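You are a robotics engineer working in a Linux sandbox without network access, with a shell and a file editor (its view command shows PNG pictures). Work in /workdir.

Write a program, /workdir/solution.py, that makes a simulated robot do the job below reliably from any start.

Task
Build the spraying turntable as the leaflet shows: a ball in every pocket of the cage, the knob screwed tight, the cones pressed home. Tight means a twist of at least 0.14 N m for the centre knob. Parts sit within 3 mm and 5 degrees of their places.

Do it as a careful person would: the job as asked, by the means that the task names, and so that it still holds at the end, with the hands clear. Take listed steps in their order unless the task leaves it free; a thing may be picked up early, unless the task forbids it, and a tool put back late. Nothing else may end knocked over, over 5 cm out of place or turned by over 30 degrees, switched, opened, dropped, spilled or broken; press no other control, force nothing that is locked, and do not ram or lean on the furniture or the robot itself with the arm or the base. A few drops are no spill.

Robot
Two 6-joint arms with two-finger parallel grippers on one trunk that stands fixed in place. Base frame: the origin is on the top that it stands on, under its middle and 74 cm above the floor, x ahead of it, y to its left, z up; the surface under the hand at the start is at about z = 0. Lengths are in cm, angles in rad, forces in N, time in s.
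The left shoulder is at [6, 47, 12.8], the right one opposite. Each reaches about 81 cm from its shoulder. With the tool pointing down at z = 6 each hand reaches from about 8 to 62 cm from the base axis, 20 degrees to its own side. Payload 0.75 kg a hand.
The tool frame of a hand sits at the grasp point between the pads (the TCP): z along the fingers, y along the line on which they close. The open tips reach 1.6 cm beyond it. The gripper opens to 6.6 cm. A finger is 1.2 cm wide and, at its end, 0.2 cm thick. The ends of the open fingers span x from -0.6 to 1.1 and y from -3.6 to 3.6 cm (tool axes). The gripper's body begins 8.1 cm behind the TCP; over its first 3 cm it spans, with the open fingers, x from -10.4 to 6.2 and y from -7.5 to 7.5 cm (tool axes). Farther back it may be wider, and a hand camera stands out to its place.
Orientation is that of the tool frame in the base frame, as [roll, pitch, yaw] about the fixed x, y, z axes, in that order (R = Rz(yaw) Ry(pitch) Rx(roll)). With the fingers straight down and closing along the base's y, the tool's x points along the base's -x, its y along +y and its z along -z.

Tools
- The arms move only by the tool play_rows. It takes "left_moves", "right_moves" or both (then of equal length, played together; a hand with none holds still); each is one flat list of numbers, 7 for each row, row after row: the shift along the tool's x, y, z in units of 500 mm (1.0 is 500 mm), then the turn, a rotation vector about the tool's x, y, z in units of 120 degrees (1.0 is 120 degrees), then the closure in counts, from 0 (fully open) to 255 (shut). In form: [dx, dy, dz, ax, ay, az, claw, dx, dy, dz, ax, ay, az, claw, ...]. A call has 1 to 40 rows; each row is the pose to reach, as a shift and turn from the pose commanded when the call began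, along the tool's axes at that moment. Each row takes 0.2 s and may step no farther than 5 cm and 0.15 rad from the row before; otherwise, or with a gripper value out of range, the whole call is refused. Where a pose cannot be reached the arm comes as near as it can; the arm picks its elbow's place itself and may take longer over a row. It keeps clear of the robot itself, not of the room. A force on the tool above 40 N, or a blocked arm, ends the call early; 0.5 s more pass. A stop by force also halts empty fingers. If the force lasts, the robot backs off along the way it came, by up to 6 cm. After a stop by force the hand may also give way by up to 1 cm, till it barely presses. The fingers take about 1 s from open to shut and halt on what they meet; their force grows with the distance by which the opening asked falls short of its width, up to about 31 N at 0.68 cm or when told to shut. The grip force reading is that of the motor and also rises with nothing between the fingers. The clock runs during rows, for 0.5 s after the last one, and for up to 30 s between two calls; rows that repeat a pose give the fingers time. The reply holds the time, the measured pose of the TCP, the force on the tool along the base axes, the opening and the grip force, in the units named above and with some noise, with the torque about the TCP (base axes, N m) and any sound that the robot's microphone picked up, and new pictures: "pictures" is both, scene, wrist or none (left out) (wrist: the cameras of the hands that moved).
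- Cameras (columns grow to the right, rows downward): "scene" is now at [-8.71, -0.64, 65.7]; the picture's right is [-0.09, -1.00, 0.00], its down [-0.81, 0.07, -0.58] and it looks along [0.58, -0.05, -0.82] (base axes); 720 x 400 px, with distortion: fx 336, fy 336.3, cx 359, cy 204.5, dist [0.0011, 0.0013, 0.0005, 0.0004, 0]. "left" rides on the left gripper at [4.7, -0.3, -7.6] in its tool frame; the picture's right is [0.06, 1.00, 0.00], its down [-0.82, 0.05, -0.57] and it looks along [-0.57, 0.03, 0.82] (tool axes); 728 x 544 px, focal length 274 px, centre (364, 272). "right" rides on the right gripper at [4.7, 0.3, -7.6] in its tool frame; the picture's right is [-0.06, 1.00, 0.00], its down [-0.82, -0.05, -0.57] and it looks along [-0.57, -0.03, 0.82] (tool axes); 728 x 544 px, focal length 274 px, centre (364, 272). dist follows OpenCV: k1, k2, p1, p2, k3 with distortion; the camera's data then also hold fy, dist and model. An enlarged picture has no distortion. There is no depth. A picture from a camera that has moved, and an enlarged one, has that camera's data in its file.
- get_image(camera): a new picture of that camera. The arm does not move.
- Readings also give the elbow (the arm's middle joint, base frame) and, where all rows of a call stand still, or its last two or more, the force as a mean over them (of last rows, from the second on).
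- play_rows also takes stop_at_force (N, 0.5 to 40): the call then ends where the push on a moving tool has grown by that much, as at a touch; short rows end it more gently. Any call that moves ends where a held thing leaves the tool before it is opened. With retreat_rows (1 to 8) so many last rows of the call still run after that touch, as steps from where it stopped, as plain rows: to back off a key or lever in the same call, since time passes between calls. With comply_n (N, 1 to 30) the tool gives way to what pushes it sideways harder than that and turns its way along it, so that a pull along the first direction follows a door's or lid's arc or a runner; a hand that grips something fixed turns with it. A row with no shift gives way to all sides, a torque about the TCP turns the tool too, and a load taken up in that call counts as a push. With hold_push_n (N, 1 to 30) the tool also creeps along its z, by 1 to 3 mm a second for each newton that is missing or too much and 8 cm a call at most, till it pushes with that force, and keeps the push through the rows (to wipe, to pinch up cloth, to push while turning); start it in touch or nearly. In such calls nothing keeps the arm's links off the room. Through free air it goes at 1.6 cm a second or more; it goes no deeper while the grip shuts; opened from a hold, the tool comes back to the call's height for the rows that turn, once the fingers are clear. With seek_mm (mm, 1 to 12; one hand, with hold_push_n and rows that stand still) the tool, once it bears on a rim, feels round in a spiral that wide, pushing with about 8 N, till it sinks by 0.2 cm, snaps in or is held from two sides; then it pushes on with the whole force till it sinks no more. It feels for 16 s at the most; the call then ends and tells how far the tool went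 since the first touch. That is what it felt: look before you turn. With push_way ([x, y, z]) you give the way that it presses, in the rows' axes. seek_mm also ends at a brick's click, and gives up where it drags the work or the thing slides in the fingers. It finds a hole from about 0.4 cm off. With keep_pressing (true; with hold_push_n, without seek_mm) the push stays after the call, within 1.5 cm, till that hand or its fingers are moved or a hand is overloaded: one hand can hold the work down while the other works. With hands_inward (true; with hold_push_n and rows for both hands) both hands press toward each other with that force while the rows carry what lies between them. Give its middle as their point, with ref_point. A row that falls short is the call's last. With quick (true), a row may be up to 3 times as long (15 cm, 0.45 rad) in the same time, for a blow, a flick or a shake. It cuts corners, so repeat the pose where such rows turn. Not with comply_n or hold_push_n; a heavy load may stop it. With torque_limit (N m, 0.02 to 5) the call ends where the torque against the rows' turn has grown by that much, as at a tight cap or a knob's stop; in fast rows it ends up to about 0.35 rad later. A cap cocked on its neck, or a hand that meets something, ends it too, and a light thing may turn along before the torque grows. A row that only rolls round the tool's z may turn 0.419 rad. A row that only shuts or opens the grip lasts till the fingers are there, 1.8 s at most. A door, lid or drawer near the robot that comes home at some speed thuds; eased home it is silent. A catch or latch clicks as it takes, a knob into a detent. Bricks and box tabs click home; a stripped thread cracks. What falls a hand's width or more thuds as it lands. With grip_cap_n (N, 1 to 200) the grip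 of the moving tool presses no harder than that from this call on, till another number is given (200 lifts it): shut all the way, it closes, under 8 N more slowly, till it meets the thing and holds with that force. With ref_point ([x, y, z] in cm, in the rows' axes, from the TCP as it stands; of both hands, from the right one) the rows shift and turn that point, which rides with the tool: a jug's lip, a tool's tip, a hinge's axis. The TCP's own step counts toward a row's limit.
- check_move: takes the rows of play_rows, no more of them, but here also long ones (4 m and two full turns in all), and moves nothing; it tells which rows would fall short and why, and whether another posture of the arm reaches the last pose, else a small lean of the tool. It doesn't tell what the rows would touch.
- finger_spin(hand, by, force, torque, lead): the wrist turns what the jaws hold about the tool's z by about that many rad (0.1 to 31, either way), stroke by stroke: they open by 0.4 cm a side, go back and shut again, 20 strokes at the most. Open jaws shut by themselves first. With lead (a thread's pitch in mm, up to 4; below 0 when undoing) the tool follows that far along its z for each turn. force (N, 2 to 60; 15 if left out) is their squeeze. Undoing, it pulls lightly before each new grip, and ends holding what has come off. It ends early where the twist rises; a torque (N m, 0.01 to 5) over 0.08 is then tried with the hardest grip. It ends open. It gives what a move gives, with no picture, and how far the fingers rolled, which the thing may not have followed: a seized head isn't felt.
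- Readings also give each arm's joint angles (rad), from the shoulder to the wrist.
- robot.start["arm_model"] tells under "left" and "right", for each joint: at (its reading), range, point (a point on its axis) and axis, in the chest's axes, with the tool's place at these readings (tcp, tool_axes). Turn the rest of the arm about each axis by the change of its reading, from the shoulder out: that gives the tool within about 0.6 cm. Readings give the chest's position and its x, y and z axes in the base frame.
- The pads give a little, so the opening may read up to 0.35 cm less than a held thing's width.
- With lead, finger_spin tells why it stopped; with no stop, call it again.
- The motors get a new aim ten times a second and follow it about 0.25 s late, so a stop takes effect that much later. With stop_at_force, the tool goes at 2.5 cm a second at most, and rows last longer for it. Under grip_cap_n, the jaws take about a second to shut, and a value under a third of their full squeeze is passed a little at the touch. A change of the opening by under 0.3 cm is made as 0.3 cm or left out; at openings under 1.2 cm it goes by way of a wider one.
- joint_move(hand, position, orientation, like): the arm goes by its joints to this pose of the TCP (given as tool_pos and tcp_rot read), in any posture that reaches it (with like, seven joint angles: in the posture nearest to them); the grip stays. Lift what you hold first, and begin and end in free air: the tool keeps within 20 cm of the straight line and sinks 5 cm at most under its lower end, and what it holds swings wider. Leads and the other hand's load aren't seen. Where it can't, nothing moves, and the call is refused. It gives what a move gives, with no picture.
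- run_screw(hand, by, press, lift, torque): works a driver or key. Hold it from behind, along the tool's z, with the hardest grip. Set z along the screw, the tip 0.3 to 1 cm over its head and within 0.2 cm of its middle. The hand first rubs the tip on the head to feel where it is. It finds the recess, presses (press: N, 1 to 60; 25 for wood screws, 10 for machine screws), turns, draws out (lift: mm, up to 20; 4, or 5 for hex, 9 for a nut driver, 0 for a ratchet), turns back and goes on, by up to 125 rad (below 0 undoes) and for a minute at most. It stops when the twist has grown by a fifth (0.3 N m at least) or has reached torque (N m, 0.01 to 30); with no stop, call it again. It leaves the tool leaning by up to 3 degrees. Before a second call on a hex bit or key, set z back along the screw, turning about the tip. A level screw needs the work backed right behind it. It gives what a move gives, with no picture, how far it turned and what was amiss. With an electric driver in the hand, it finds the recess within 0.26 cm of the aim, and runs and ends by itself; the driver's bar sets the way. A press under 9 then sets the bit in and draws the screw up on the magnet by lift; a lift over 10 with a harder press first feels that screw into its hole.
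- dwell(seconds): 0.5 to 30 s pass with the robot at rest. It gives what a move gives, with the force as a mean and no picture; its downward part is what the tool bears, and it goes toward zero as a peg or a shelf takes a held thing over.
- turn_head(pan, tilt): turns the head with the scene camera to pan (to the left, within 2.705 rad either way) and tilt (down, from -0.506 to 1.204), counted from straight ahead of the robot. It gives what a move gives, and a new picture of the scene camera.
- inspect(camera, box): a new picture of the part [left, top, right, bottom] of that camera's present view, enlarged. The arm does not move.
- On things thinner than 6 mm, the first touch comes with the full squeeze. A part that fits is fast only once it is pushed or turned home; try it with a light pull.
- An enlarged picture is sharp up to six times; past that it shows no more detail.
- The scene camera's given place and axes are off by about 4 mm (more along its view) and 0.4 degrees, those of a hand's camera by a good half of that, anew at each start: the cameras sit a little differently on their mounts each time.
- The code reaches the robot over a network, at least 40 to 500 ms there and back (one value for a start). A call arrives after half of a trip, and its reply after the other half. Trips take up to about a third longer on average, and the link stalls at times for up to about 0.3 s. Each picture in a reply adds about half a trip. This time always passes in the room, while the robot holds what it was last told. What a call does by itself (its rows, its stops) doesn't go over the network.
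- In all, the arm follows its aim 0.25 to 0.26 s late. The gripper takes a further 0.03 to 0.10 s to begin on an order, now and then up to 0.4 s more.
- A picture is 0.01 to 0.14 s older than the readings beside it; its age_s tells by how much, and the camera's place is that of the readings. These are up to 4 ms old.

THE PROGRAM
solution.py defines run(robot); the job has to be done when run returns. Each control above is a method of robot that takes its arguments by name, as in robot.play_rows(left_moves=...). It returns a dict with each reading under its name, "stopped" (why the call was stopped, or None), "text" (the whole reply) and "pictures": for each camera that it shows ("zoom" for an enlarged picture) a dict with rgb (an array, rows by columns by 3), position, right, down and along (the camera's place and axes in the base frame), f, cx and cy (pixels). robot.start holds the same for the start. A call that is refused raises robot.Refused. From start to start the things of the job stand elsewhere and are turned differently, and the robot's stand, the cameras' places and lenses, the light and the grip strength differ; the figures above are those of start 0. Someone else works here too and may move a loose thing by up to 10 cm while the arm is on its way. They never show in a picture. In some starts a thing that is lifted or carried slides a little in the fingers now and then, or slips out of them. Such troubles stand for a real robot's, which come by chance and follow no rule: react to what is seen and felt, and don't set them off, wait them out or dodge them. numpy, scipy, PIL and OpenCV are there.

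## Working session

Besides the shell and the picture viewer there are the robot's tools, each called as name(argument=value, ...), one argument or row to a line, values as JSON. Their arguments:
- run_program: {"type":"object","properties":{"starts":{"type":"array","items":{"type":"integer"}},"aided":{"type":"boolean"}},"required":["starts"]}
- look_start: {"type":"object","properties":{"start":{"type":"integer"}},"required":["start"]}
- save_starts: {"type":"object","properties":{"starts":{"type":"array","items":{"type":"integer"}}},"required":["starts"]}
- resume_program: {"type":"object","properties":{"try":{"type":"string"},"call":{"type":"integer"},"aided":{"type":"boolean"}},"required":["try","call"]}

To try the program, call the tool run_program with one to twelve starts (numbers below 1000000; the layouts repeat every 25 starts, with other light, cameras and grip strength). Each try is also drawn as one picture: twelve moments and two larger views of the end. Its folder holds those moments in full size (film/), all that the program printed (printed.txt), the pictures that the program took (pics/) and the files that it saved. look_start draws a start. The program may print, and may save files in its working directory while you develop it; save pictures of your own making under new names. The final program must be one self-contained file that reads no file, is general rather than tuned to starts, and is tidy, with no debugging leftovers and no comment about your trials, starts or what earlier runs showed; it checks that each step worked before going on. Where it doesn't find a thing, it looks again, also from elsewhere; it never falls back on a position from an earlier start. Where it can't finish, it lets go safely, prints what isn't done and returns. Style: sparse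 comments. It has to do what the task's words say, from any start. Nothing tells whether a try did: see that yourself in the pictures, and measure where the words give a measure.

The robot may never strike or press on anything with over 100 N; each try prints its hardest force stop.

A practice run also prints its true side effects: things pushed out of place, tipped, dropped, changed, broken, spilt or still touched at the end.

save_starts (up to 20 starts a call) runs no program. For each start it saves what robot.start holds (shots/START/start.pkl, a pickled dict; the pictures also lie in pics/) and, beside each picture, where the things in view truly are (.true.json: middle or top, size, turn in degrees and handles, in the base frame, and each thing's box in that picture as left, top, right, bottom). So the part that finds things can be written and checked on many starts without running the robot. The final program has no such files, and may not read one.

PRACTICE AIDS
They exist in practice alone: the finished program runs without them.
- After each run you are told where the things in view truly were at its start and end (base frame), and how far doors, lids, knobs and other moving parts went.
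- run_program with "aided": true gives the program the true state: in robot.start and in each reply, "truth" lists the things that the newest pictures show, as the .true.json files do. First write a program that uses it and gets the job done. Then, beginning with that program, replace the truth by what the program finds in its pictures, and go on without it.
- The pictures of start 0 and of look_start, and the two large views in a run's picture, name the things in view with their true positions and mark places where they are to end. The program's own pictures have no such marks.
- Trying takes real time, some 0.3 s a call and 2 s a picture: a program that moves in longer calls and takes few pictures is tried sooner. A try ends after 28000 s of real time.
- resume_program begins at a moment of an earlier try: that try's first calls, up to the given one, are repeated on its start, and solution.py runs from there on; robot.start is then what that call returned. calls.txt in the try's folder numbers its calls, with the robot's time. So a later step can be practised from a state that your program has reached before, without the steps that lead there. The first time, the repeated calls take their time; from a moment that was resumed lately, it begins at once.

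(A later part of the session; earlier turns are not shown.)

```bash
cd /workdir && cat src/a_geometry.py src/d_arm.py
```

```text
"""Builds the spraying turntable: cage, balls, platter, knob, cones. Lengths are in cm."""
import cv2
import numpy as np
from scipy.spatial.transform import Rotation

X, Y, Z = np.eye(3)
DOWN = np.diag([-1.0, 1.0, -1.0])


class Setback(Exception):
    """A step did not work out and may be tried again."""


# ---------------------------------------------------------------- geometry

def turn(v):
    v = np.asarray(v, float)
    return Rotation.from_rotvec(v.reshape(-1, 3)).as_matrix().reshape(v.shape + (3,))


def about(axis, angle):
    return turn(np.multiply.outer(angle, axis))


def frame(p=(0, 0, 0), R=np.eye(3)):
    p = np.asarray(p, float)
    T = np.zeros(np.broadcast_shapes(p.shape[:-1], R.shape[:-2]) + (4, 4))
    T[..., :3, :3], T[..., :3, 3], T[..., 3, 3] = R[..., :3, :3], p, 1
    return T


def inv(T):
    return np.linalg.inv(T)


def apply(T, points):
    return np.asarray(points, float) @ T[:3, :3].T + T[:3, 3]


def shifted(T, by):
    return frame(T[..., :3, 3] + by, T)


def norm(v):
    return np.linalg.norm(v, axis=-1)


def unit(v):
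    return v / (norm(v)[..., None] + 1e-12)


def twist(T):
    return np.concatenate([T[..., :3, 3], Rotation.from_matrix(T[..., :3, :3]).as_rotvec()], -1)


def untwist(t):
    return frame(t[..., :3], turn(t[..., 3:]))


def swing(a, b):
    """The least turn that takes direction a to direction b."""
    axis = np.cross(a, b)
    return turn(unit(axis) * np.arctan2(norm(axis), a @ b))


def around(n):
    return np.arange(n) * 2 * np.pi / n


def ring(n, r, z=0.0):
    return np.c_[r * np.cos(around(n)), r * np.sin(around(n)), np.full(n, z)]
def say(*a): pass  #dev
def show(*a): pass  #dev
def mark(*a): pass  #dev
from c_finding import *  #dev


# ---------------------------------------------------------------- the arms

FULL_WIDTH = 6.6
ERROR_SPREAD = np.repeat([0.05, 0.7, 0.012, 0.25, 0.005], [6, 3, 3, 3, 3])
FRICTION = np.array([0.003, 0.014, 0.003, 0.002, 0.002, 0.002])
PRESLIDE = np.array([0.002, 0.004, 0.008, 0.004, 0.008, 0.003])
STIFFNESS = np.array([90, 240, 240, 78, 37, 10]) * 100.0

# Spheres that cover a hand: x, y, z, radius and wanted clearance. A finger's y counts from its pad.
FINGER = [(x, *rest) for xs, *rest in [((0.05, 0.6), 0.15, 1.3, 0.3, 0.35), ((-0.15, 0.75), 0.5, 0, 0.5, 0.5),
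                                       ((-0.6, 1), 1.1, -2, 0.85, 0.7), ((-1.6, 0, 1.7), 1.8, -4.4, 1.35, 0.8),
                                       ((-0.9, 0.9), 1.9, -6.5, 1.3, 0.9)] for x in xs]
PALM = [(x, side * y, -8.8, 1.7, 1.2) for w, y in ((0.6, 6.5), (1.1, 4), (1.6, 1.3)) for x in (-w, w) for side in (-1, 1)]
PALM += [(4.8, 0, -8.3, 1.3, 1.2), (-5, 0, -11, 2.4, 1.5), (-8.8, -1, -11, 2.4, 1.2), (-8.8, 1, -11, 2.4, 1.2),
         (0, 0, -13, 3.8, 1.5), (0, 0, -19, 4, 1.5)]


class Chain:
    """A six-joint arm with a spherical wrist, measured off the robot's own arm model."""

    def __init__(self, start, name):
        model, used, chest = start['arm_model'][name], [0, 1, 3, 4, 5, 6], np.array(start['chest axes']).T
        at, self.limits = np.array(model['at'])[used], np.array(model['range'])[used]
        point = np.array(model['point'])[used] @ chest.T + start['chest position']
        axis = unit(np.array(model['axis'])[used] @ chest.T)
        upper, fore = point[2] - point[1], point[4] - point[2]
        hand = chest @ model['tcp'] + start['chest position'] - point[4]
        ahead = np.cross(axis[1], Z)
        self.shoulder, self.upper, self.fore, self.hand = point[1], norm(upper), norm(fore), norm(hand)
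        self.signs = np.sign([axis[0, 2], 1, 1, axis[3] @ fore, 1, axis[5] @ hand])
        self.lean = np.arctan2(upper @ ahead, upper[2]) - at[1]
        self.bend = np.arctan2(fore @ ahead, fore[2]) - at[1] - at[2]

    def links(self, q):
        """Tool pose, joint axes and points on them, for one posture or many."""
        a = np.moveaxis(q * self.signs, -1, 0)
        R1 = about(Z, a[0])
        R2, R3 = R1 @ about(Y, a[1] + self.lean), R1 @ about(Y, a[1] + a[2] + self.bend)
        R4 = R3 @ about(Z, a[3])
        R5 = R4 @ about(Y, a[4])
        elbow = self.shoulder + self.upper * R2[..., 2]
        wrist, shoulder = elbow + self.fore * R3[..., 2], self.shoulder + 0 * elbow
        axes = np.stack([R1[..., 2], R1[..., 1], R1[..., 1], R3[..., 2], R4[..., 1], R5[..., 2]], -2)
        tool = frame(wrist + self.hand * R5[..., 2], R5 @ about(Z, a[5]))
        return tool, axes * self.signs[:, None], np.stack([shoulder, shoulder, elbow, wrist, wrist, wrist], -2)

    def forward(self, q):
        return self.links(q)[0]

    def levers(self, q):
        """How fast each joint raises the tool."""
        tool, axes, points = self.links(q)
        return np.cross(axes, tool[..., None, :3, 3] - points)[..., 2]

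    def inverse(self, T):
        """The posture with the elbow up and the wrist bent down; NaN out of reach."""
        R = T[..., :3, :3]
        w = T[..., :3, 3] - self.hand * R[..., 2] - self.shoulder
        heading = np.arctan2(w[..., 1], w[..., 0])
        cos = (norm(w) ** 2 - self.upper ** 2 - self.fore ** 2) / (2 * self.upper * self.fore)
        knee = np.arccos(np.clip(cos, -1, 1))
        rise = np.arccos(unit(w)[..., 2]) - np.arctan2(self.fore * np.sin(knee), self.upper + self.fore * np.cos(knee))
        M = np.swapaxes(about(Z, heading) @ about(Y, rise + knee), -1, -2) @ R
        q = np.stack([heading, rise - self.lean, knee + self.lean - self.bend, np.arctan2(M[..., 1, 2], M[..., 0, 2]),
                      np.arccos(np.clip(M[..., 2, 2], -1, 1)), np.arctan2(M[..., 2, 1], -M[..., 2, 0])], -1)
        return np.where((abs(cos) < 1)[..., None], q * self.signs, np.nan)


class Arm:
    """Moves a hand to true poses, allowing for the errors of its readings and for its joints' sag and friction."""

    def __init__(self, robot, name):
        self.robot, self.name, self.chain = robot, name, Chain(robot.start, name)
        self.error, self.error_cov, self.sightings = np.zeros(18), np.diag(ERROR_SPREAD ** 2), []
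        self.claw, self.load, self.held, self.gains = 0, None, None, 1.0
        self.parked, self.command_known = False, False
        self.note(robot.start)
        self.command, self.way, self.trim = self.q, np.zeros(6), np.zeros(6)
        self.camera = inv(self.chain.forward(self.q)) @ camera_pose(robot.start['pictures'][name])
        self.sag, self.evidence = np.array([0, 0.018, 0.008, 0.04, 0.028, 0]), np.full(6, 0.3)

    def note(self, reply):
        rotation = Rotation.from_euler('xyz', reply[self.name + '_tcp_rot']).as_matrix()
        self.q = self.chain.inverse(frame(reply[self.name + '_tool_pos'], rotation))
        if np.isnan(self.q).any():
            self.q = np.delete(reply[self.name + '_joint angles'], 2)
        self.heard = str(reply.get('heard', ''))
        self.width, self.force, self.moment = (np.array(reply[self.name + k]) for k in ('_width', '_ft_force', '_moment'))

    # The readings are off by an offset of each joint, of the arm's foot and of the camera on its mount.

    def foot(self, error):
        return frame(self.chain.shoulder) @ untwist(error[6:12]) @ frame(-self.chain.shoulder)

    def pose(self, q=None):
        return self.foot(self.error) @ self.chain.forward((self.q if q is None else q) + self.error[:6])

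    def posture(self, T):
        return (self.chain.inverse(inv(self.foot(self.error)) @ T) - self.error[:6] + np.pi) % (2 * np.pi) - np.pi

    def camera_model(self, q):
        """Where the camera's mount is in these postures, and how that changes with the errors."""
        def mount(e):
            return self.foot(e) @ self.chain.forward(q + e[:6]) @ untwist(e[12:])

        here = mount(self.error)
        return here, np.stack([twist(inv(here) @ mount(self.error + 1e-4 * e)) / 1e-4 for e in np.eye(18)], -1)

    def learn(self, hand):
        """Refit the errors with one more sighting of the hand's true pose."""
        floor = np.diag(np.repeat([0.03, 0.0015], 3) ** 2)
        self.sightings.append((self.q, hand.T @ untwist(self.error[12:]), inv(np.linalg.cholesky(hand.cov + floor))))
        q, seen, root = (np.array(a) for a in zip(*self.sightings))
        for step in range(6):
            here, J = self.camera_model(q)
            miss = (root @ twist(inv(here) @ seen)[..., None])[..., 0]
            weight = 1 / np.sqrt(1 + (miss ** 2).sum(1) / 15 * min(step, 1))[:, None]
            A, prior = (root @ J * weight[..., None]).reshape(-1, 18), ERROR_SPREAD ** -2
            self.error_cov = inv(A.T @ A + np.diag(prior))
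            self.error = self.error + self.error_cov @ (A.T @ (miss * weight).ravel() - prior * self.error)
        say('learn', self.name, (miss ** 2).sum(1), self.error[:6] * 1e3, self.error[12:15])  #dev

    def look(self, spread=(0,) * 6):
        """A picture from the hand, and the hand as a body that carries it."""
        picture = self.robot.get_image(camera=self.name)['pictures'][self.name]
        read = camera_pose(picture) @ inv(self.camera)
        hand = Body(self.pose(), spread)
        return View(picture, hand, read @ inv(untwist(self.error[12:])), self.gains), hand

    # Moving.

    def follow(self, path, pace=3.5, rest=0):
        """Go through these postures, with the command leading each joint by what it sags and sticks."""
        ways = []
        for step in np.diff(np.r_[[self.q], path], axis=0):
            self.way = np.clip(self.way + 2 * step / PRESLIDE, -1, 1)
            ways.append(self.way)
        sag = self.sag / 50 + (self.load.weight if self.load else 0) / STIFFNESS
        lead = sag * self.chain.levers(path) + FRICTION * ways + self.trim
        self.play(np.r_[[self.command], path + lead], pace, rest)

    def play(self, commands, pace, rest):
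        poses = self.chain.forward(commands)
        steps = twist(inv(poses[:-1]) @ poses[1:])
        time = np.r_[0, np.cumsum(np.maximum(norm(steps[:, :3]) / pace, norm(steps[:, 3:]) / 0.13) + 1e-9)]
        knots = np.arange(int(time[-1] + 1) + 2)
        speed = np.minimum(np.minimum(knots[1:], knots[:0:-1]), 2)
        when = np.cumsum(np.r_[speed, np.zeros(rest)]) / speed.sum() * time[-1]
        rows = np.array([np.interp(when, time, joint) for joint in commands.T]).T
        for k in range(0, len(rows), 40):
            self.send(rows[k:k + 40])

    def send(self, commands, **options):
        """Play these postures as rows. False where a torque limit ended them."""
        moves = twist(inv(self.chain.forward(self.command)) @ self.chain.forward(commands))
        rows = np.c_[moves[:, :3] / 50, moves[:, 3:] / np.radians(120), np.full(len(moves), self.claw)]
        self.parked = False
        reply = self.robot.play_rows(**{self.name + '_moves': rows.ravel().tolist()}, **options)
        self.note(reply)
        stop = reply['stopped'] or 'out of reach' * ('out of reach' in reply['text'])
        self.command, self.command_known = (self.q, False) if stop else (commands[-1], self.command_known)
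        if stop and 'torque grew' not in stop:
            raise Setback(f'the {self.name} arm {stop}')
        return not stop

    def wrist(self):
        return self.command[5] * self.chain.signs[5]

    def roll(self, to, step=0.4, **options):
        """Turn the wrist alone to this angle about the tool's z. False where a torque limit ended that."""
        span = abs(to - self.wrist())
        angles = np.linspace(self.wrist(), to, int(span / step) + 2)[1:] * self.chain.signs[5]
        rows = np.c_[np.tile(self.command[:5], (len(angles), 1)), angles]
        return all(self.send(chunk, **options) for chunk in np.array_split(rows, int(span / 2.8) + 1))

    def torque(self):
        """The wrist's torque about the tool's axis, as a mean at rest."""
        self.send(np.tile(self.command, (4, 1)))
        return -self.moment @ self.pose()[:3, 2]

    def jump(self, T):
        """Go by the joints to this pose as read, which also makes the command known."""
        angles = Rotation.from_matrix(T[:3, :3]).as_euler('xyz')
        q = self.chain.inverse(T)
        self.note(self.robot.joint_move(hand=self.name, position=T[:3, 3].tolist(), orientation=angles.tolist(),
                                        like=np.insert(q, 2, 0).tolist()))
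        self.command, self.command_known = q, True

    def straight(self, start, goal, n=8):
        turned = twist(inv(start) @ goal)[3:]
        t = np.arange(1, n + 1)[:, None] / n
        path = self.posture(frame(start[:3, 3] + t * (goal - start)[:3, 3], start[:3, :3] @ turn(t * turned)))
        if not (abs(np.diff(np.r_[[self.posture(start)], path], axis=0)) < 0.6).all():
            raise Setback('a pose is out of reach')
        return path

    def go(self, goal, pace=1.5):
        self.follow(self.straight(self.pose(), goal), pace)

    def rise(self, height, pace=1.5):
        """Go straight up, or by the shoulder alone where the arm is too stretched for that."""
        goal = shifted(self.pose(), height * Z)
        if self.posture(goal)[2] > 0.2:
            return self.go(goal, pace)
        self.follow(self.q + np.eye(6)[1:2] * height / self.chain.levers(self.q)[1], pace)

    def correct(self, goal, gain=0.6):
        self.trim = np.clip(self.trim + gain * (self.posture(goal) - self.q), -0.035, 0.035)

    def travel(self, path):
        self.trim = np.zeros(6)
        self.follow(path)
        levers, miss = self.chain.levers(self.q) / 50, np.clip(path[-1] - self.q, -0.015, 0.015)
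        say('arrive', self.name, 1e3 * (path[-1] - self.q), self.way, 1e3 * self.sag, self.load and self.load.name, levers)  #dev
        if self.load is None and self.command_known:
            self.evidence += levers ** 2
            self.sag += levers * miss / self.evidence
        self.trim = 0.5 * miss

    def miss(self, goal):
        """How far the held part, or else the point between the fingertips, is from where it would be at the goal."""
        point = self.held[:3, 3] if self.load else 1.5 * Z
        return apply(goal, point) - apply(self.pose(), point)

    def settle(self, goal, across, height=0.15, tries=6):
        """Go to a pose close by, and nudge the hand till it is there."""
        for _ in range(tries):
            miss = self.miss(goal)
            if norm(miss[:2]) < across and abs(miss[2]) < height:
                return True
            aim = shifted(goal, -miss[2] * Z) if abs(miss[2]) < height * 0.6 else goal
            self.go(aim, 1.0)
            say('   settle', self.miss(goal) * 10, 1e3 * (self.posture(aim) - self.q))  #dev
            self.correct(aim)
        return False

    def enter(self, mouth, depth):
        """Lower the held part that deep past the pose of first touch, by the shoulder alone, which holds the line best."""
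        q, shoulder = self.posture(mouth), np.eye(6)[1]
        dip = shoulder / -self.chain.levers(q)[1]
        self.settle(self.pose(q - 0.35 * dip), 0.06, 0.2, 5)
        say('   hover', self.miss(mouth) * 10)  #dev
        level = self.command + FRICTION * (1 - self.way) * shoulder - self.miss(mouth)[2] * dip
        self.way[1] = 1
        for sunk in depth + np.array([-0.05, 0.3, 0.6]):
            self.play(np.array([self.command, level + sunk * dip]), 0.5, 2)
            say('   enter', sunk, self.miss(mouth) * 10, self.force)  #dev
            if self.miss(mouth)[2] > depth:
                return True
        return False

    def press(self, at, force):
        """Lead the joints so that the hand bears straight down on what it touches, on the line through this pose."""
        q = self.posture(shifted(at, -self.miss(at)[2] * Z))
        self.follow((q - force * self.chain.levers(q) / STIFFNESS)[None], 0.5, 3)
        say('   press', force, self.force, self.miss(at) * 10, 1e3 * (q - self.q), self.width, self.heard)  #dev

    def holding(self):
        return -0.6 < self.width - self.load.width < 0.3

    def set_opening(self, width):
        self.claw = int(np.clip(255 * (1 - width / FULL_WIDTH), 0, 255))

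    def grip(self, width):
        self.set_opening(width)
        self.send(self.command[None])

    # The room that the arm takes.

    def spheres(self, q, opening, loaded=False):
        """Centres, radii and wanted clearances of spheres that cover the arm and what it holds."""
        hand = [(x, side * (opening / 2 + y), *rest) for x, y, *rest in FINGER for side in (-1, 1)] + PALM
        if loaded and self.load:
            hand += [(*p, r, 1.2) for p, r in zip(apply(self.held, self.load.bulk[:, :3]), self.load.bulk[:, 3])]
        hand = np.array(hand)
        tool, axes, points = self.chain.links(q + self.error[:6])
        elbow, wrist, upper = points[:, 2], points[:, 3], points[:, 2] - points[:, 1]
        links = [elbow - 0.2 * np.cross(axes[:, 1], upper)] + [elbow + t * (wrist - elbow) for t in (0.25, 0.5, 0.75)]
        centres = np.concatenate([hand[:, :3] @ np.swapaxes(tool[:, :3, :3], 1, 2) + tool[:, None, :3, 3], np.stack(links, 1)], 1)
        return apply(self.foot(self.error), centres), np.r_[hand[:, 3], [3.5] * 4], np.r_[hand[:, 4], [1.5] * 4]

    def cost(self, q, opening, blocks, loaded=False):
        """How unfit each posture is: 1 is a little awkward, 10 and more is near or in a collision."""
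        cost, ok = np.full(len(q), np.inf), ~np.isnan(q).any(1)
        if not ok.any():
            return cost
        q = q[ok]
        centres, radii, wanted = self.spheres(q, opening, loaded)
        gap = centres[..., 2] - radii
        lowest, radii = gap - wanted, np.broadcast_to(radii, gap.shape)
        for block in blocks:
            near = lowest < block.top
            gap[near] = np.minimum(gap[near], block.distance(centres[near]) - radii[near])
        crowding = 12 * (np.maximum(1 - gap / wanted, 0) ** 2).max(1)
        low, high = self.chain.limits.T + [[0.15], [-0.15]]
        low, high = np.maximum(low, [-9, -9, 0.3, -2.3, 0.55, -9]), np.minimum(high, [9, 9, 9, 2.3, 9, 9])
        strain = 10 * (np.maximum(np.maximum(low - q, q - high), 0) / [0.1, 0.1, 0.25, 0.5, 0.25, 0.1]) ** 2
        cost[ok] = crowding + strain.sum(1)
        return cost

    def route(self, goal, blocks, opening):
        """The straight way in the joints, bent upward and inward as far as it takes to be clear."""
        t = np.arange(1, 25)[:, None] / 24
        direct = self.q + t * (self.posture(goal) - self.q)
        if np.isnan(direct).any():
            raise Setback('a pose is out of reach')
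        poses, bump = self.pose(direct), np.minimum(2 * np.sin(np.pi * t), 1)
        inward = unit((self.chain.shoulder - poses[:, :3, 3]) * [1, 1, 0])
        best, least = direct, np.inf
        for lift, pull in [(0, 0)] + [(a, b) for a in (0, 2.5, 5, 9, 14, 20) for b in (0, 5, 12) if a or b]:
            path = self.posture(shifted(poses, bump * (lift * Z + pull * inward))) if lift or pull else direct
            if (abs(np.diff(np.r_[[self.q], path], axis=0)) < 0.5).all():
                cost = self.cost(path, opening, blocks, True).sum() + 0.15 * (lift + pull)
                if cost < least:
                    best, least = path, cost
            if least < 0.3:
                break
        say('route', self.name, goal[:3, 3], least, best[-1])  #dev
        return best
```

```bash
cd /workdir && cat src/e_bench.py src/c_finding.py
```

```text
from d_arm import *  #dev


# ---------------------------------------------------------------- the bench: what lies where

SPINS = frame(R=about(Z, around(24)))
RELAY_ONLY = 50


class Kind:
    """A kind of part: its shape, its width in the grip, and how awkward each lean of the hand is on it.

    A lean that costs RELAY_ONLY or more can fetch the part but cannot fit it.
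    """

    def __init__(self, name, shape, weight, width, middle, depth, leans):
        self.name, self.shape, self.weight, self.width, self.middle = name, shape, weight, width, middle * Z
        self.opening, self.leans = width + 1.8, np.array(sorted({s * a for a in leans for s in (-1, 1)}))
        self.awkward = np.array([leans[abs(a)] for a in self.leans], float)
        inset = np.outer(0.25 * abs(np.sin(self.leans)) * (shape is CONE) - depth, Z) - 0.25 * X * (shape is not KNOB)
        self.grips = frame(self.middle, about(Y, self.leans) @ DOWN) @ frame(inset)
        if shape is BALL:
            self.bulk = np.array([[0, 0, 0, BALL.radius]])
        elif shape.solids[0, 3] > 5:
            plate = np.concatenate([ring(int(3 * r) + 1, r, 0.5) for r in np.linspace(0, shape.solids[0, 3] - 0.5, 5)])
            self.bulk = np.c_[plate, np.full(len(plate), 0.5)]
        else:
            self.bulk = np.array([[0, 0, z, r] for z, r in ((0.5, 0.5), (1.75, 1.3), (3.2, 1), (4.6, 0.5))]
                                 if shape is CONE else [[0, 0, 1.5, 1.6]])

    def blocks(self, T):
        if self.shape is BALL or T[2, 2] < 0.7:
            return [Block(p, (0, 0), r, p[2] + r) for p, r in zip(apply(T, self.bulk[:, :3]), self.bulk[:, 3])]
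        return [Block(apply(T, [x, y, z]), (0, 0), (r0 + r1) / 2, apply(T, [x, y, z])[2])
                for x, y, _, r0, z, r1 in self.shape.solids]


BASES = Kind('base', BASE, 10, 1.5, 0, 0, {0: 0})
CAGES = Kind('cage', CAGE, 2, 3.8, 1.7, 1.1, {0: 0, 0.25: 2, 0.5: 5})
PLATTERS = Kind('platter', PLATTER, 4, 3.8, 1.8, 1.0, {0: 0, 0.25: 2, 0.5: 5})
BALLS = Kind('ball', BALL, 0.6, 2.5, 0, 1.05, {0: 0, 0.25: 0.4, 0.5: 1.2, 0.75: 3})
KNOBS = Kind('knob', KNOB, 0.2, 3.15, 1.0, 1.0, {0: 0, 0.3: RELAY_ONLY, 0.55: RELAY_ONLY + 2})
CONES = Kind('cone', CONE, 0.2, 2.6, 1.75, 1.15,
             {0: 0, 0.35: 0.3, 0.7: 0.5, 0.9: 0.7, 1.1: 1.5, 1.27: 3, 1.57: RELAY_ONLY, 1.9: RELAY_ONLY})
SEAT = {BASES: 0.0, CAGES: 1.4, PLATTERS: 3.9}
LOWEST = {(KNOBS, 0): 2.8 * Z, **{(CONES, k): socket - PEG * Z for k, socket in enumerate(SOCKETS)}}


def levelled(T, z):
    return frame([*T[:2, 3], z], swing(T[:3, 2], Z) @ T[:3, :3])


class Bench:
    """What the head's camera tells of the room, the loose parts and the turntable as far as it is built."""

    def __init__(self, robot):
        self.robot, self.gains, self.camera, self.pans = robot, 1.0, None, [0.0, -0.25, 0.25]
        self.room, self.clutter, self.loose = [], [], {}
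        self.top, self.stack, self.fitted = BASES, None, {}
        self.own = [Block((0, 0), (0, 0), 6, 70)]
        for name in ('left', 'right'):
            shoulder = Chain(robot.start, name).shoulder
            self.own += [Block(shoulder, (0, 0), 12.5, 2.5), Block(shoulder, (0, 0), 8.5, 14)]

    def view(self, picture):
        return View(picture, self.camera, self.camera.prior, self.gains)

    def enlarge(self, low, high):
        """An enlargement between two corners, given as directions from the head's camera."""
        wide, size = self.wide, np.array(self.wide['rgb'].shape[1::-1])
        half = size * np.clip(max((high - low) * wide['f'] / size), 1 / 6, 1) / 2
        middle = np.clip((low + high) / 2 * wide['f'] + [wide['cx'], wide['cy']], half, size - half)
        box = np.r_[middle - half, middle + half].round().astype(int).tolist()
        return self.view(self.robot.inspect(camera='scene', box=box)['pictures']['zoom'])

    def close_up(self, points):
        q = apply(inv(camera_pose(self.wide)), points)
        return self.enlarge((q[:, :2] / q[:, 2:]).min(0), (q[:, :2] / q[:, 2:]).max(0))

    def stack_view(self):
        return self.close_up(self.stack[:3, 3] + np.r_[ring(12, 10.5, -1), ring(12, 8.5, 6)])

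    def panorama(self):
        self.wide = self.robot.turn_head(pan=self.pans[0], tilt=0.95)['pictures']['scene']
        if self.camera is None:
            self.camera = Body(frame(self.wide['position']))
            gains = TopView(self.view(self.wide)).gains
            self.gains = gains / gains.mean()
        view, corner, tile = self.view(self.wide), np.array([-0.98, -0.31]), np.array([0.72, 0.4])
        corners = [corner + [0.66 * i, 0.37 * j] for i in range(3) for j in range(2)]
        view.paste([self.enlarge(c, c + tile) for c in corners], corner, np.array([2.04, 0.77]), 1000)
        return view

    def fit_disc(self, view, shape, guess):
        """A disc's pose near a guess, and the share of its edges that agree."""
        height = 1.0 if self.stack is None else 0.0
        T = best_fit([view], shape, [guess], (2, 2, height, 0, 0, 0), (14, 9, 6))[1]
        return best_fit([view], shape, [spin(view, shape, T)], resting_spread(shape, height=height), (5, 4, 3, 2, 2))

    def find_disc(self, top, kind, z):
        fits = [self.fit_disc(top.view, kind.shape, frame(top.view.at_height(p, z + 1) - Z)) for p in top.discs(kind.shape)]
        share, T = max(fits, key=lambda f: f[0], default=(0, None))
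        say('disc', kind.name, share, T[:3, 3] if share else None)  #dev
        return T if share > 0.35 else None

    def waiting(self):
        return [kind for kind in SEAT if SEAT[kind] > SEAT[self.top]]

    def survey(self):
        """Find everything anew. The arms have to be out of the way."""
        view = self.panorama()
        top = TopView(view)
        self.room = top.walls()
        top.rule_out(self.room)
        self.room += top.leaflets()
        top.rule_out(self.room[2:])
        if self.stack is not None and self.waiting():  # the next disc may be on the post already
            kind = self.waiting()[0]
            T = self.find_disc(top, kind, SEAT[kind])
            if T is not None and norm((T - self.stack)[:2, 3]) < 1:
                self.cover(kind, T)
        discs = {k: self.find_disc(top, k, SEAT[k] * (k is self.top)) for k in [self.top] + self.waiting()}
        discs = {kind: T for kind, T in discs.items() if T is not None}
        if self.top not in discs:
            self.pans.append(self.pans.pop(0))
            raise Setback(f'the {self.top.name} cannot be seen')
        if self.stack is None:
            discs = self.align_camera(view, discs)
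            top = TopView(view)
            top.rule_out(self.room)
        self.restack(discs[self.top])
        self.check_seats()
        self.loose = {k: [discs[k]] if k in discs else [] for k in self.waiting()}
        top.rule_out(self.own + self.stack_blocks() + self.loose_blocks())
        self.clutter = top.clutter()
        self.loose.update({kind: self.find_small(top, kind) for kind in (BALLS, KNOBS, CONES)})
        say('survey', self.stack[:3, 3], {k.name: np.array([T[:3, 3] for T in v]) for k, v in self.loose.items()})  #dev
        show('survey', view, [(k.shape, Body(T)) for k, v in self.loose.items() for T in v] + [(self.top.shape, Body(self.stack))])  #dev

    def align_camera(self, view, discs):
        """Correct the camera's given pose by the discs that lie flat on the table; gives their poses then."""
        bodies = {k: Body(levelled(T, 0), resting_spread(k.shape)) for k, T in discs.items()}
        self.camera.spread[:] = np.repeat([0.4, 0.007], 3)
        fit([(view, k.shape, body) for k, body in bodies.items()])
        self.camera.spread[:] = 0
        return {k: body.T for k, body in bodies.items()}

    def find_small(self, top, kind):
        if kind is CONES:
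            return top.cones([b for b in self.clutter if b.top <= BLOCK_TOP])
        return [self.resting(top.view, kind, T) for T in (top.balls() if kind is BALLS else top.knobs())]

    def resting(self, view, kind, T, earlier=None):
        """A ball's or the knob's pose along the line of sight, on the table or on a board.

        Where the head saw it earlier, the two lines of sight should meet at that height.
        """
        low, options = BALL.radius * (kind is BALLS), []
        for board in [None] + [b for b in self.clutter if b.top <= BLOCK_TOP]:
            point = view.at_height(T[:3, 3], board.top + 0.92 * low if board else low)
            doubt = max(board.distance(point * [1, 1, 0]), -1) if board else 0
            if earlier is not None:
                doubt += min(norm(self.view(self.wide).at_height(earlier[:3, 3], point[2]) - point), 2.5)
            options.append((doubt, point))
        return frame(min(options, key=lambda o: o[0])[1])

    def restack(self, T):
        """Take the top disc's new pose, in the turn nearest to the one it had."""
        options = levelled(T, SEAT[self.top]) @ frame(R=about(Z, around(self.top.shape.symmetry)))
        self.stack = options[0 if self.stack is None else (options[:, :3, 0] @ self.stack[:3, 0]).argmax()]

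    def cover(self, kind, T):
        self.top, self.stack, self.fitted = kind, levelled(T, SEAT[kind]), {}

    def watch(self):
        """Follow the top disc in a close picture, as far as the arms let it be seen."""
        view, was = self.stack_view(), self.stack
        T = best_fit([view], self.top.shape, [was], UPRIGHT, (14, 9, 6))[1]
        body = Body(spin(view, self.top.shape, T), resting_spread(self.top.shape))
        share = fit(self.stack_sights(view, body), (5, 4, 3, 2, 2))[0]
        say('watch', share, twist(inv(was) @ body.T) * np.repeat([10, 57], 3))  #dev
        if share > 0.3:
            self.restack(body.T)
        return view

    def check_seats(self):
        """See which seats of the top disc are taken, and how high the knob and the cones stand."""
        view, self.fitted = self.watch(), {}
        if self.top is CAGES:
            for k, pocket in enumerate(POCKETS):
                centre = apply(self.stack, pocket)
                brow = centre + 0.8 * unit(np.cross(np.cross(view.eye() - centre, Z), view.eye() - centre))
                r, _, b = view.colours(brow, 0.08, 0.16)
                say('   pocket', k, np.median(b / r))  #dev
                if np.median(b / r) < 1.45:
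                    self.fitted[BALLS, k] = frame(pocket)
        if self.top is PLATTERS:
            for key, lowest in LOWEST.items():
                kind = key[0]
                r, g, b = view.colours(apply(self.stack, lowest + kind.middle + 0.3 * Z), 0.3, 0.6)
                guesses = [frame(lowest + z * Z) for z in (0, 0.35, 0.7)]
                share, T = best_fit([view], kind.shape, guesses, (0.1, 0.1, 0.5, 0.03, 0.03, 0), (6, 4, 2, 2), Body(self.stack))
                say('   seat', kind.name, key[1], share, (T[:3, 3] - lowest) * 10, np.median(b / r), np.median(g))  #dev
                if share > 0.4 and (np.median(b / r) < 0.5 if kind is CONES else np.median(g) < 90):
                    self.fitted[key] = T
        show('seats', view, [(k.shape, Body(self.stack @ T)) for (k, _), T in self.fitted.items()] + [(self.top.shape, Body(self.stack))])  #dev

    def proud(self, key):
        """How far the knob or a cone stands above its lowest place."""
        return self.fitted[key][2, 3] - LOWEST[key][2] if key in self.fitted else np.inf

    def stack_sights(self, view, body, *blockers):
        parts = [(kind.shape, Body(T, parent=body)) for (kind, _), T in self.fitted.items()]
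        return [(view, self.top.shape, body, parts + list(blockers))] + [(view, *p, blockers) for p in parts if p[0] is CONE]

    def stack_blocks(self, but=None):
        blocks = BASES.blocks(frame(self.stack[:3, 3] * [1, 1, 0])) + self.top.blocks(self.stack)
        return blocks + self.blocks_of([(kind, self.stack @ T) for (kind, _), T in self.fitted.items()], but)

    def loose_blocks(self, but=None):
        return self.blocks_of([(kind, T) for kind, poses in self.loose.items() for T in poses], but)

    def blocks_of(self, parts, but):
        return [b for kind, T in parts if but is None or norm((T - but)[:3, 3]) > 0.5 for b in kind.blocks(T)]

    def blocks(self, but=None):
        return self.room + self.own + self.clutter + self.stack_blocks(but) + self.loose_blocks(but)

    def remove(self, kind, part):
        self.loose[kind] = [T for T in self.loose[kind] if T is not part]

    def recognise(self, view, kind, part, least):
        """The part's pose in a close picture, or None where it is no longer there."""
        if kind is BALLS:
            score, T = slide(view, BALL, part, 1.5)
            share, T = best_fit([view], BALL, [self.resting(view, kind, T, part)], UPRIGHT, (2.5, 2))
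            say('ball seen', score, share, T[:3, 3] - part[:3, 3])  #dev
            return T if score > 0.43 else None
        guesses = [part]
        if kind is CONES:
            middle = apply(part, [0, 0, 2.45])
            rests = [T for T in cone_rests(middle[2] > 2) if T[:3, 2] @ part[:3, 2] > 0.75 or T[2, 2] > 0.9]
            guesses += [shifted(T, (middle - apply(T, [0, 0, 2.45])) * [1, 1, 0]) for T in rests]
        fits = []
        for guess in guesses:
            T = slide(view, kind.shape, guess, 1.5)[1]
            foot = view.at_height(apply(T, kind.middle), apply(guess, kind.middle)[2])
            carrier = Body(frame(foot), resting_spread(kind.shape, guess, *((0.3, 0.02) if kind in SEAT else (0.12, 0))))
            body = Body(frame(-guess[:3, :3] @ kind.middle, guess), parent=carrier)
            fits.append((fit([(view, kind.shape, body)], (14, 8, 5, 3, 2, 2))[0], body.world()))
        share, T = max(fits, key=lambda f: f[0])
        say(kind.name, 'seen', share, T[:3, 3] - part[:3, 3], T[:3, 2], part[:3, 2])  #dev
        return T if share > least else None
from b_vision import *  #dev


# ---------------------------------------------------------------- finding things

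TABLE_COLOUR = np.array([110.0, 130.0, 112.0])
UPRIGHT = (2, 2, 0, 0, 0, 0)
BLOCK_TOP, BOARD_TOP, LEAFLET_WIDTH, LEAFLET_LEAN = 1.6, 1.2, 42.0, 0.36


def resting_spread(shape, T=np.eye(4), height=0.0, tilt=0.0):
    """How a part on the table may differ from its guessed pose; a turn of a round one does not show."""
    return 2, 2, height, tilt, tilt, 0.4 * (shape.symmetry > 1 or T[2, 2] < 0.9)


class Block:
    """An obstacle: an upright box with rounded corners, whose front may lean back."""

    def __init__(self, centre, half, radius, top, yaw=0.0, lean=0.0):
        self.back = inv(frame([*centre[:2], 0], about(Z, yaw)))
        self.half, self.radius, self.top, self.lean = np.array(half, float), radius, top, lean

    def distance(self, points):
        p = apply(self.back, points)
        dx = np.maximum(p[..., 0], self.lean * p[..., 2] - p[..., 0]) - self.half[0]
        dy, dz = abs(p[..., 1]) - self.half[1], p[..., 2] - self.top
        side = np.hypot(np.maximum(dx, 0), np.maximum(dy, 0)) + np.minimum(np.maximum(dx, dy), 0) - self.radius
        return np.hypot(np.maximum(side, 0), np.maximum(dz, 0)) + np.minimum(np.maximum(side, dz), 0)


class TopView:
    """A picture laid onto the table, with the table's colour as its reference."""
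    step, height = 0.125, 1.2

    def __init__(self, view):
        self.view = view
        self.x, self.y = np.arange(2, 80, self.step), np.arange(-86, 76, self.step)
        self.points = np.stack(np.meshgrid(self.x, self.y, self.height, indexing='ij'), -1)[:, :, 0]
        uv = view.project(self.points)
        rgb, self.free = view.sample(uv), view.inside(uv, 2)
        middle = self.free & (abs(self.points[..., :2] - [38, -5]) < [28, 48]).all(-1)
        lit = rgb[middle if middle.any() else self.free][::7]
        lit = lit[lit[:, 1] > 0.45 * np.percentile(lit[:, 1], 75)]
        self.gains = TABLE_COLOUR / np.median(lit, 0)
        self.r, self.g, self.b = np.moveaxis(rgb * self.gains, -1, 0).astype(np.float32) + 1
        self.yellow = (self.b < 0.38 * self.r) & (self.g > 0.66 * self.r) & (self.r > 60)
        self.dark = self.blur((self.g < 70) & (self.g < 1.1 * self.r + 2), 0.3) > 0.5

    def blur(self, image, size):
        return cv2.GaussianBlur(image.astype(np.float32), (0, 0), size / self.step)

    def disc(self, radius):
        n = 2 * int(radius / self.step) + 1
        return cv2.getStructuringElement(cv2.MORPH_ELLIPSE, (n, n))

    def morph(self, mask, kind, radius):
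        return cv2.morphologyEx(mask.astype(np.uint8), kind, self.disc(radius)) > 0

    def blobs(self, mask, least, most):
        _, labels, stats, _ = cv2.connectedComponentsWithStats(mask.astype(np.uint8))
        areas = stats[:, cv2.CC_STAT_AREA] * self.step ** 2
        return [self.points[labels == k] for k in range(1, len(areas)) if least < areas[k] < most]

    def peaks(self, score, least, apart, most):
        score, found = np.where(self.free, score, -np.inf), []
        for _ in range(most):
            i, j = np.unravel_index(score.argmax(), score.shape)
            if score[i, j] < least:
                break
            found.append(self.points[i, j])
            score[np.ix_(abs(self.x - self.x[i]) < apart, abs(self.y - self.y[j]) < apart)] = -np.inf
        return found

    def rule_out(self, blocks):
        """Leave out what lies in or behind these obstacles."""
        coarse = self.points[::4, ::4]
        for z in np.r_[0:14:1.2, 15:27:3]:
            for block in blocks:
                if z <= block.top:
                    hit = block.distance(self.view.at_height(coarse, z)) < 0
                    self.free &= ~hit.repeat(4, 0).repeat(4, 1)[:len(self.x), :len(self.y)]

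    def rule_out_spheres(self, centres, radii):
        eye, coarse = self.view.eye(), self.points[::4, ::4]
        for centre, radius in zip(centres, radii):
            hit = Sphere(radius).hides(eye - centre, coarse - centre) & ((coarse - eye) @ (centre - eye) > 0)
            self.free &= ~hit.repeat(4, 0).repeat(4, 1)[:len(self.x), :len(self.y)]

    def walls(self):
        green = (self.g - self.r) / self.g
        across = np.percentile(green[(self.x > 20) & (self.x < 65)], 70, 0) > 0.07
        along = np.percentile(green[:, (self.y > -55) & (self.y < 45)], 75, 1) > 0.07
        right, back = self.y[across.argmax()], self.x[::-1][along[::-1].argmax()]
        return [Block((40, right - 50), (99, 49), 0, 99), Block((back + 51, 0), (50, 199), 0, 99)]

    def leaflets(self):
        """Standing sheets, by the long, straight, white edge at their foot."""
        n, slopes, found = int(LEAFLET_WIDTH / self.step), np.arange(-0.2, 0.2, 0.008), []
        white = (self.b[6:] > 150) & (self.b[6:] > 0.85 * self.r[6:]) & (abs(self.x[6:, None] - 54) < 14)
        seen = self.view.inside(self.view.project(self.points[6:]))
        rise = (np.clip(self.b[6:] - self.b[:-6] - 20, 0, 60) * white - 20) * seen
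        rise = np.pad(rise.astype(np.float32), ((0, 0), (0, n // 2)))
        ys = self.y[0] + self.step * np.arange(0, rise.shape[1], 2)
        shears = (np.array([[1, 0, 0], [k, 1, k * self.y[0] / self.step]]) for k in slopes)
        lines = (cv2.warpAffine(rise, shear, rise.shape[::-1]) for shear in shears)
        score = np.array([cv2.blur(line, (n, 3), borderType=cv2.BORDER_CONSTANT)[::2, ::2] for line in lines])
        for _ in range(2):
            k, i, j = np.unravel_index(score.argmax(), score.shape)
            if score[k, i, j] > 5:
                foot = self.view.at_height(np.array([self.x[2 * i + 3] - slopes[k] * ys[j], ys[j], self.height]), 0)
                middle = foot + about(Z, slopes[k]) @ [9.2, 0, 0]
                found.append(Block(middle, (9.7, LEAFLET_WIDTH / 2), 0.3, 26.5, slopes[k], LEAFLET_LEAN))
            score[:, :, abs(ys - ys[j]) < LEAFLET_WIDTH + 2] = 0
        return found

    def clutter(self):
        """Wooden boards and dark boxes."""
        wood = (self.r > 1.03 * self.g) & (self.b < 0.75 * self.r) & ~self.morph(self.yellow, cv2.MORPH_DILATE, 0.4)
        wood = self.morph(self.morph(wood & self.free, cv2.MORPH_OPEN, 0.3), cv2.MORPH_CLOSE, 1)
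        dark, found = self.morph(self.dark & self.free, cv2.MORPH_OPEN, 2.2), []
        for mask, top in ((wood, BLOCK_TOP), (dark, 7)):
            for blob in self.blobs(mask, 18, 400):
                centre, size, angle = cv2.minAreaRect(blob[:, :2].astype(np.float32))
                height = BOARD_TOP if mask is wood and min(size) > 8 else top
                found.append(Block(centre, np.array(size) / 2, 0, height, np.radians(angle)))
        return found

    def discs(self, shape):
        """Likely middles of the base, the cage or the platter."""
        grey = (self.r + self.g + self.b) / 3
        look = {BASE: (self.g < 1.09 * self.r) & (self.b > 0.9 * self.r) & (grey > 50) & (grey < 150),
                CAGE: self.b > 1.35 * self.r, PLATTER: self.b > 160}[shape].astype(np.float32)
        inner, outer = self.disc(shape.solids[0, 3] - 0.3), self.disc(shape.solids[0, 3] + 2.5)
        within, near = (cv2.filter2D(look, -1, k.astype(np.float32)) for k in (inner, outer))
        return self.peaks(within / inner.sum() - (near - within) / (outer.sum() - inner.sum()), 0.2, 6, 3)

    def spots(self, image, size):
        """How much each place looks like a round, bright spot."""
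        (xx, xy), (_, yy) = (np.gradient(d, self.step) for d in np.gradient(self.blur(image, size), self.step))
        return -(xx + yy) / 2 - np.hypot((xx - yy) / 2, xy)

    def colours(self, point, *radii):
        return self.view.colours(point, *radii) * self.gains[:, None]

    def balls(self):
        """Highlights with a round, grey body about them, on the table or on wood."""
        found = []
        for point in self.peaks(self.spots(self.b, 0.55), 15, 1.5, 40):
            score, T = slide(self.view, BALL, frame(point), 1.0)
            point = self.view.at_height(T[:3, 3], BALL.radius)
            r, g, b = self.colours(point, 0.35, 0.7)
            steel = abs((r - b).mean()) < 0.22 * g.mean() and g.mean() > 100 and np.ptp(g) > 0.35 * g.mean()
            r, g, b = self.colours(point, 1.7, 2.1)
            ground = ((g > 1.07 * np.maximum(r, b)) | (b < 0.8 * r)).mean()
            if score > 0.38 and steel and score + 0.3 * ground > 0.58:
                found.append((score + 0.3 * ground, frame(point)))
        return distinct(found, 1.8)

    def knobs(self):
        found = []
        for point in self.peaks(self.spots(-np.log(self.g), 1.1), 0.04, 3, 16):
            _, T = slide(self.view, KNOB, frame(self.view.at_height(point, 0.9) - 0.9 * Z), 1.0)
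            share, T = best_fit([self.view], KNOB, [frame(self.view.at_height(T[:3, 3], 0))], UPRIGHT, (3, 2, 2))
            r, g, _ = self.colours(T[:3, 3] + 0.9 * Z, 0.5, 1.0)
            if share > 0.6 and np.median(g) < 85 and np.median(g / r) < 1.12:
                found.append((share, T))
        return distinct(found, 2)

    def cones(self, boards):
        mask, found = self.morph(self.yellow & self.free, cv2.MORPH_OPEN, 0.2), []
        for blob in self.blobs(mask, 3, 70):
            for _ in range(4):
                if len(blob) * self.step ** 2 < 3:
                    break
                share, T = self.cone_at(blob, boards)
                if share < 0.4:
                    break
                found.append((share, T))
                back = inv(T)
                blob = blob[~CONE.hides(apply(back, self.view.eye()), apply(back, blob) * 0.85 + 0.35 * Z, -9.0)]
        return distinct(found, 2)

    def cone_at(self, blob, boards):
        """The resting pose whose outline covers most of the blob, fitted to the edges."""
        blob, eye = blob[::4], self.view.eye()
        seeds = [blob.mean(0)] + (list(blob[::len(blob) // 6]) if len(blob) * 4 * self.step ** 2 > 16 else [])
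        ranked = []
        for seed in seeds:
            on_wood = any(b.distance(self.view.at_height(seed, 3.2) * [1, 1, 0]) < 0 for b in boards)
            for rest in cone_rests(on_wood):
                middle = apply(rest, [0, 0, 2.45])
                T = shifted(rest, self.view.at_height(seed, middle[2]) - middle)
                back = inv(T)
                ranked.append((CONE.hides(apply(back, eye), apply(back, blob), -9.0).sum(), T))
        ranked.sort(key=lambda r: -r[0])
        fits = []
        for _, T in ranked[:10] + [r for r in ranked if r[1][2, 2] > 0.9][:1]:
            carrier = Body(frame(T[:3, 3]), resting_spread(CONE, T))
            body = Body(frame(R=T), parent=carrier)
            share, T = fit([(self.view, CONE, body)], self.reaches(T[:3, 3]))[0], body.world()
            middle = apply(T, [0, 0, 1.75])
            on_wood = any(b.distance(middle * [1, 1, 0]) < 0 for b in boards)
            fits.append((share + 0.06 * (T[2, 2] > 0.9) - 0.2 * (on_wood != (middle[2] > 2)), T))
        return max(fits, key=lambda f: f[0])

    def reaches(self, point):
        reach = max(0.6 * self.view.f / norm(point - self.view.eye()), 4)
        return reach, 0.6 * reach, 2.5, 2


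def cone_rests(on_wood):
    """How a cone can rest: on its side, on its flank, and in or on a board."""
    lying = [frame([0, 0, 1.3], about(Y, np.pi / 2)), frame([0, 0, 2.155], about(Y, 1.9635))]
    if on_wood:
        lying.append(shifted(lying[0], BOARD_TOP * Z))
    rests = [frame(R=about(Z, yaw)) @ T for T in lying for yaw in around(16)]
    return rests + [frame([0, 0, BLOCK_TOP - PEG])] * int(on_wood)


def distinct(found, apart):
    """The poses, best first, without those that repeat a better one."""
    kept = []
    for _, T in sorted(found, key=lambda f: -f[0]):
        if all(norm(T[:3, 3] - other[:3, 3]) > apart for other in kept):
            kept.append(T)
            SHARES.append((_, T))  #dev
    return kept
SHARES = []  #dev
```

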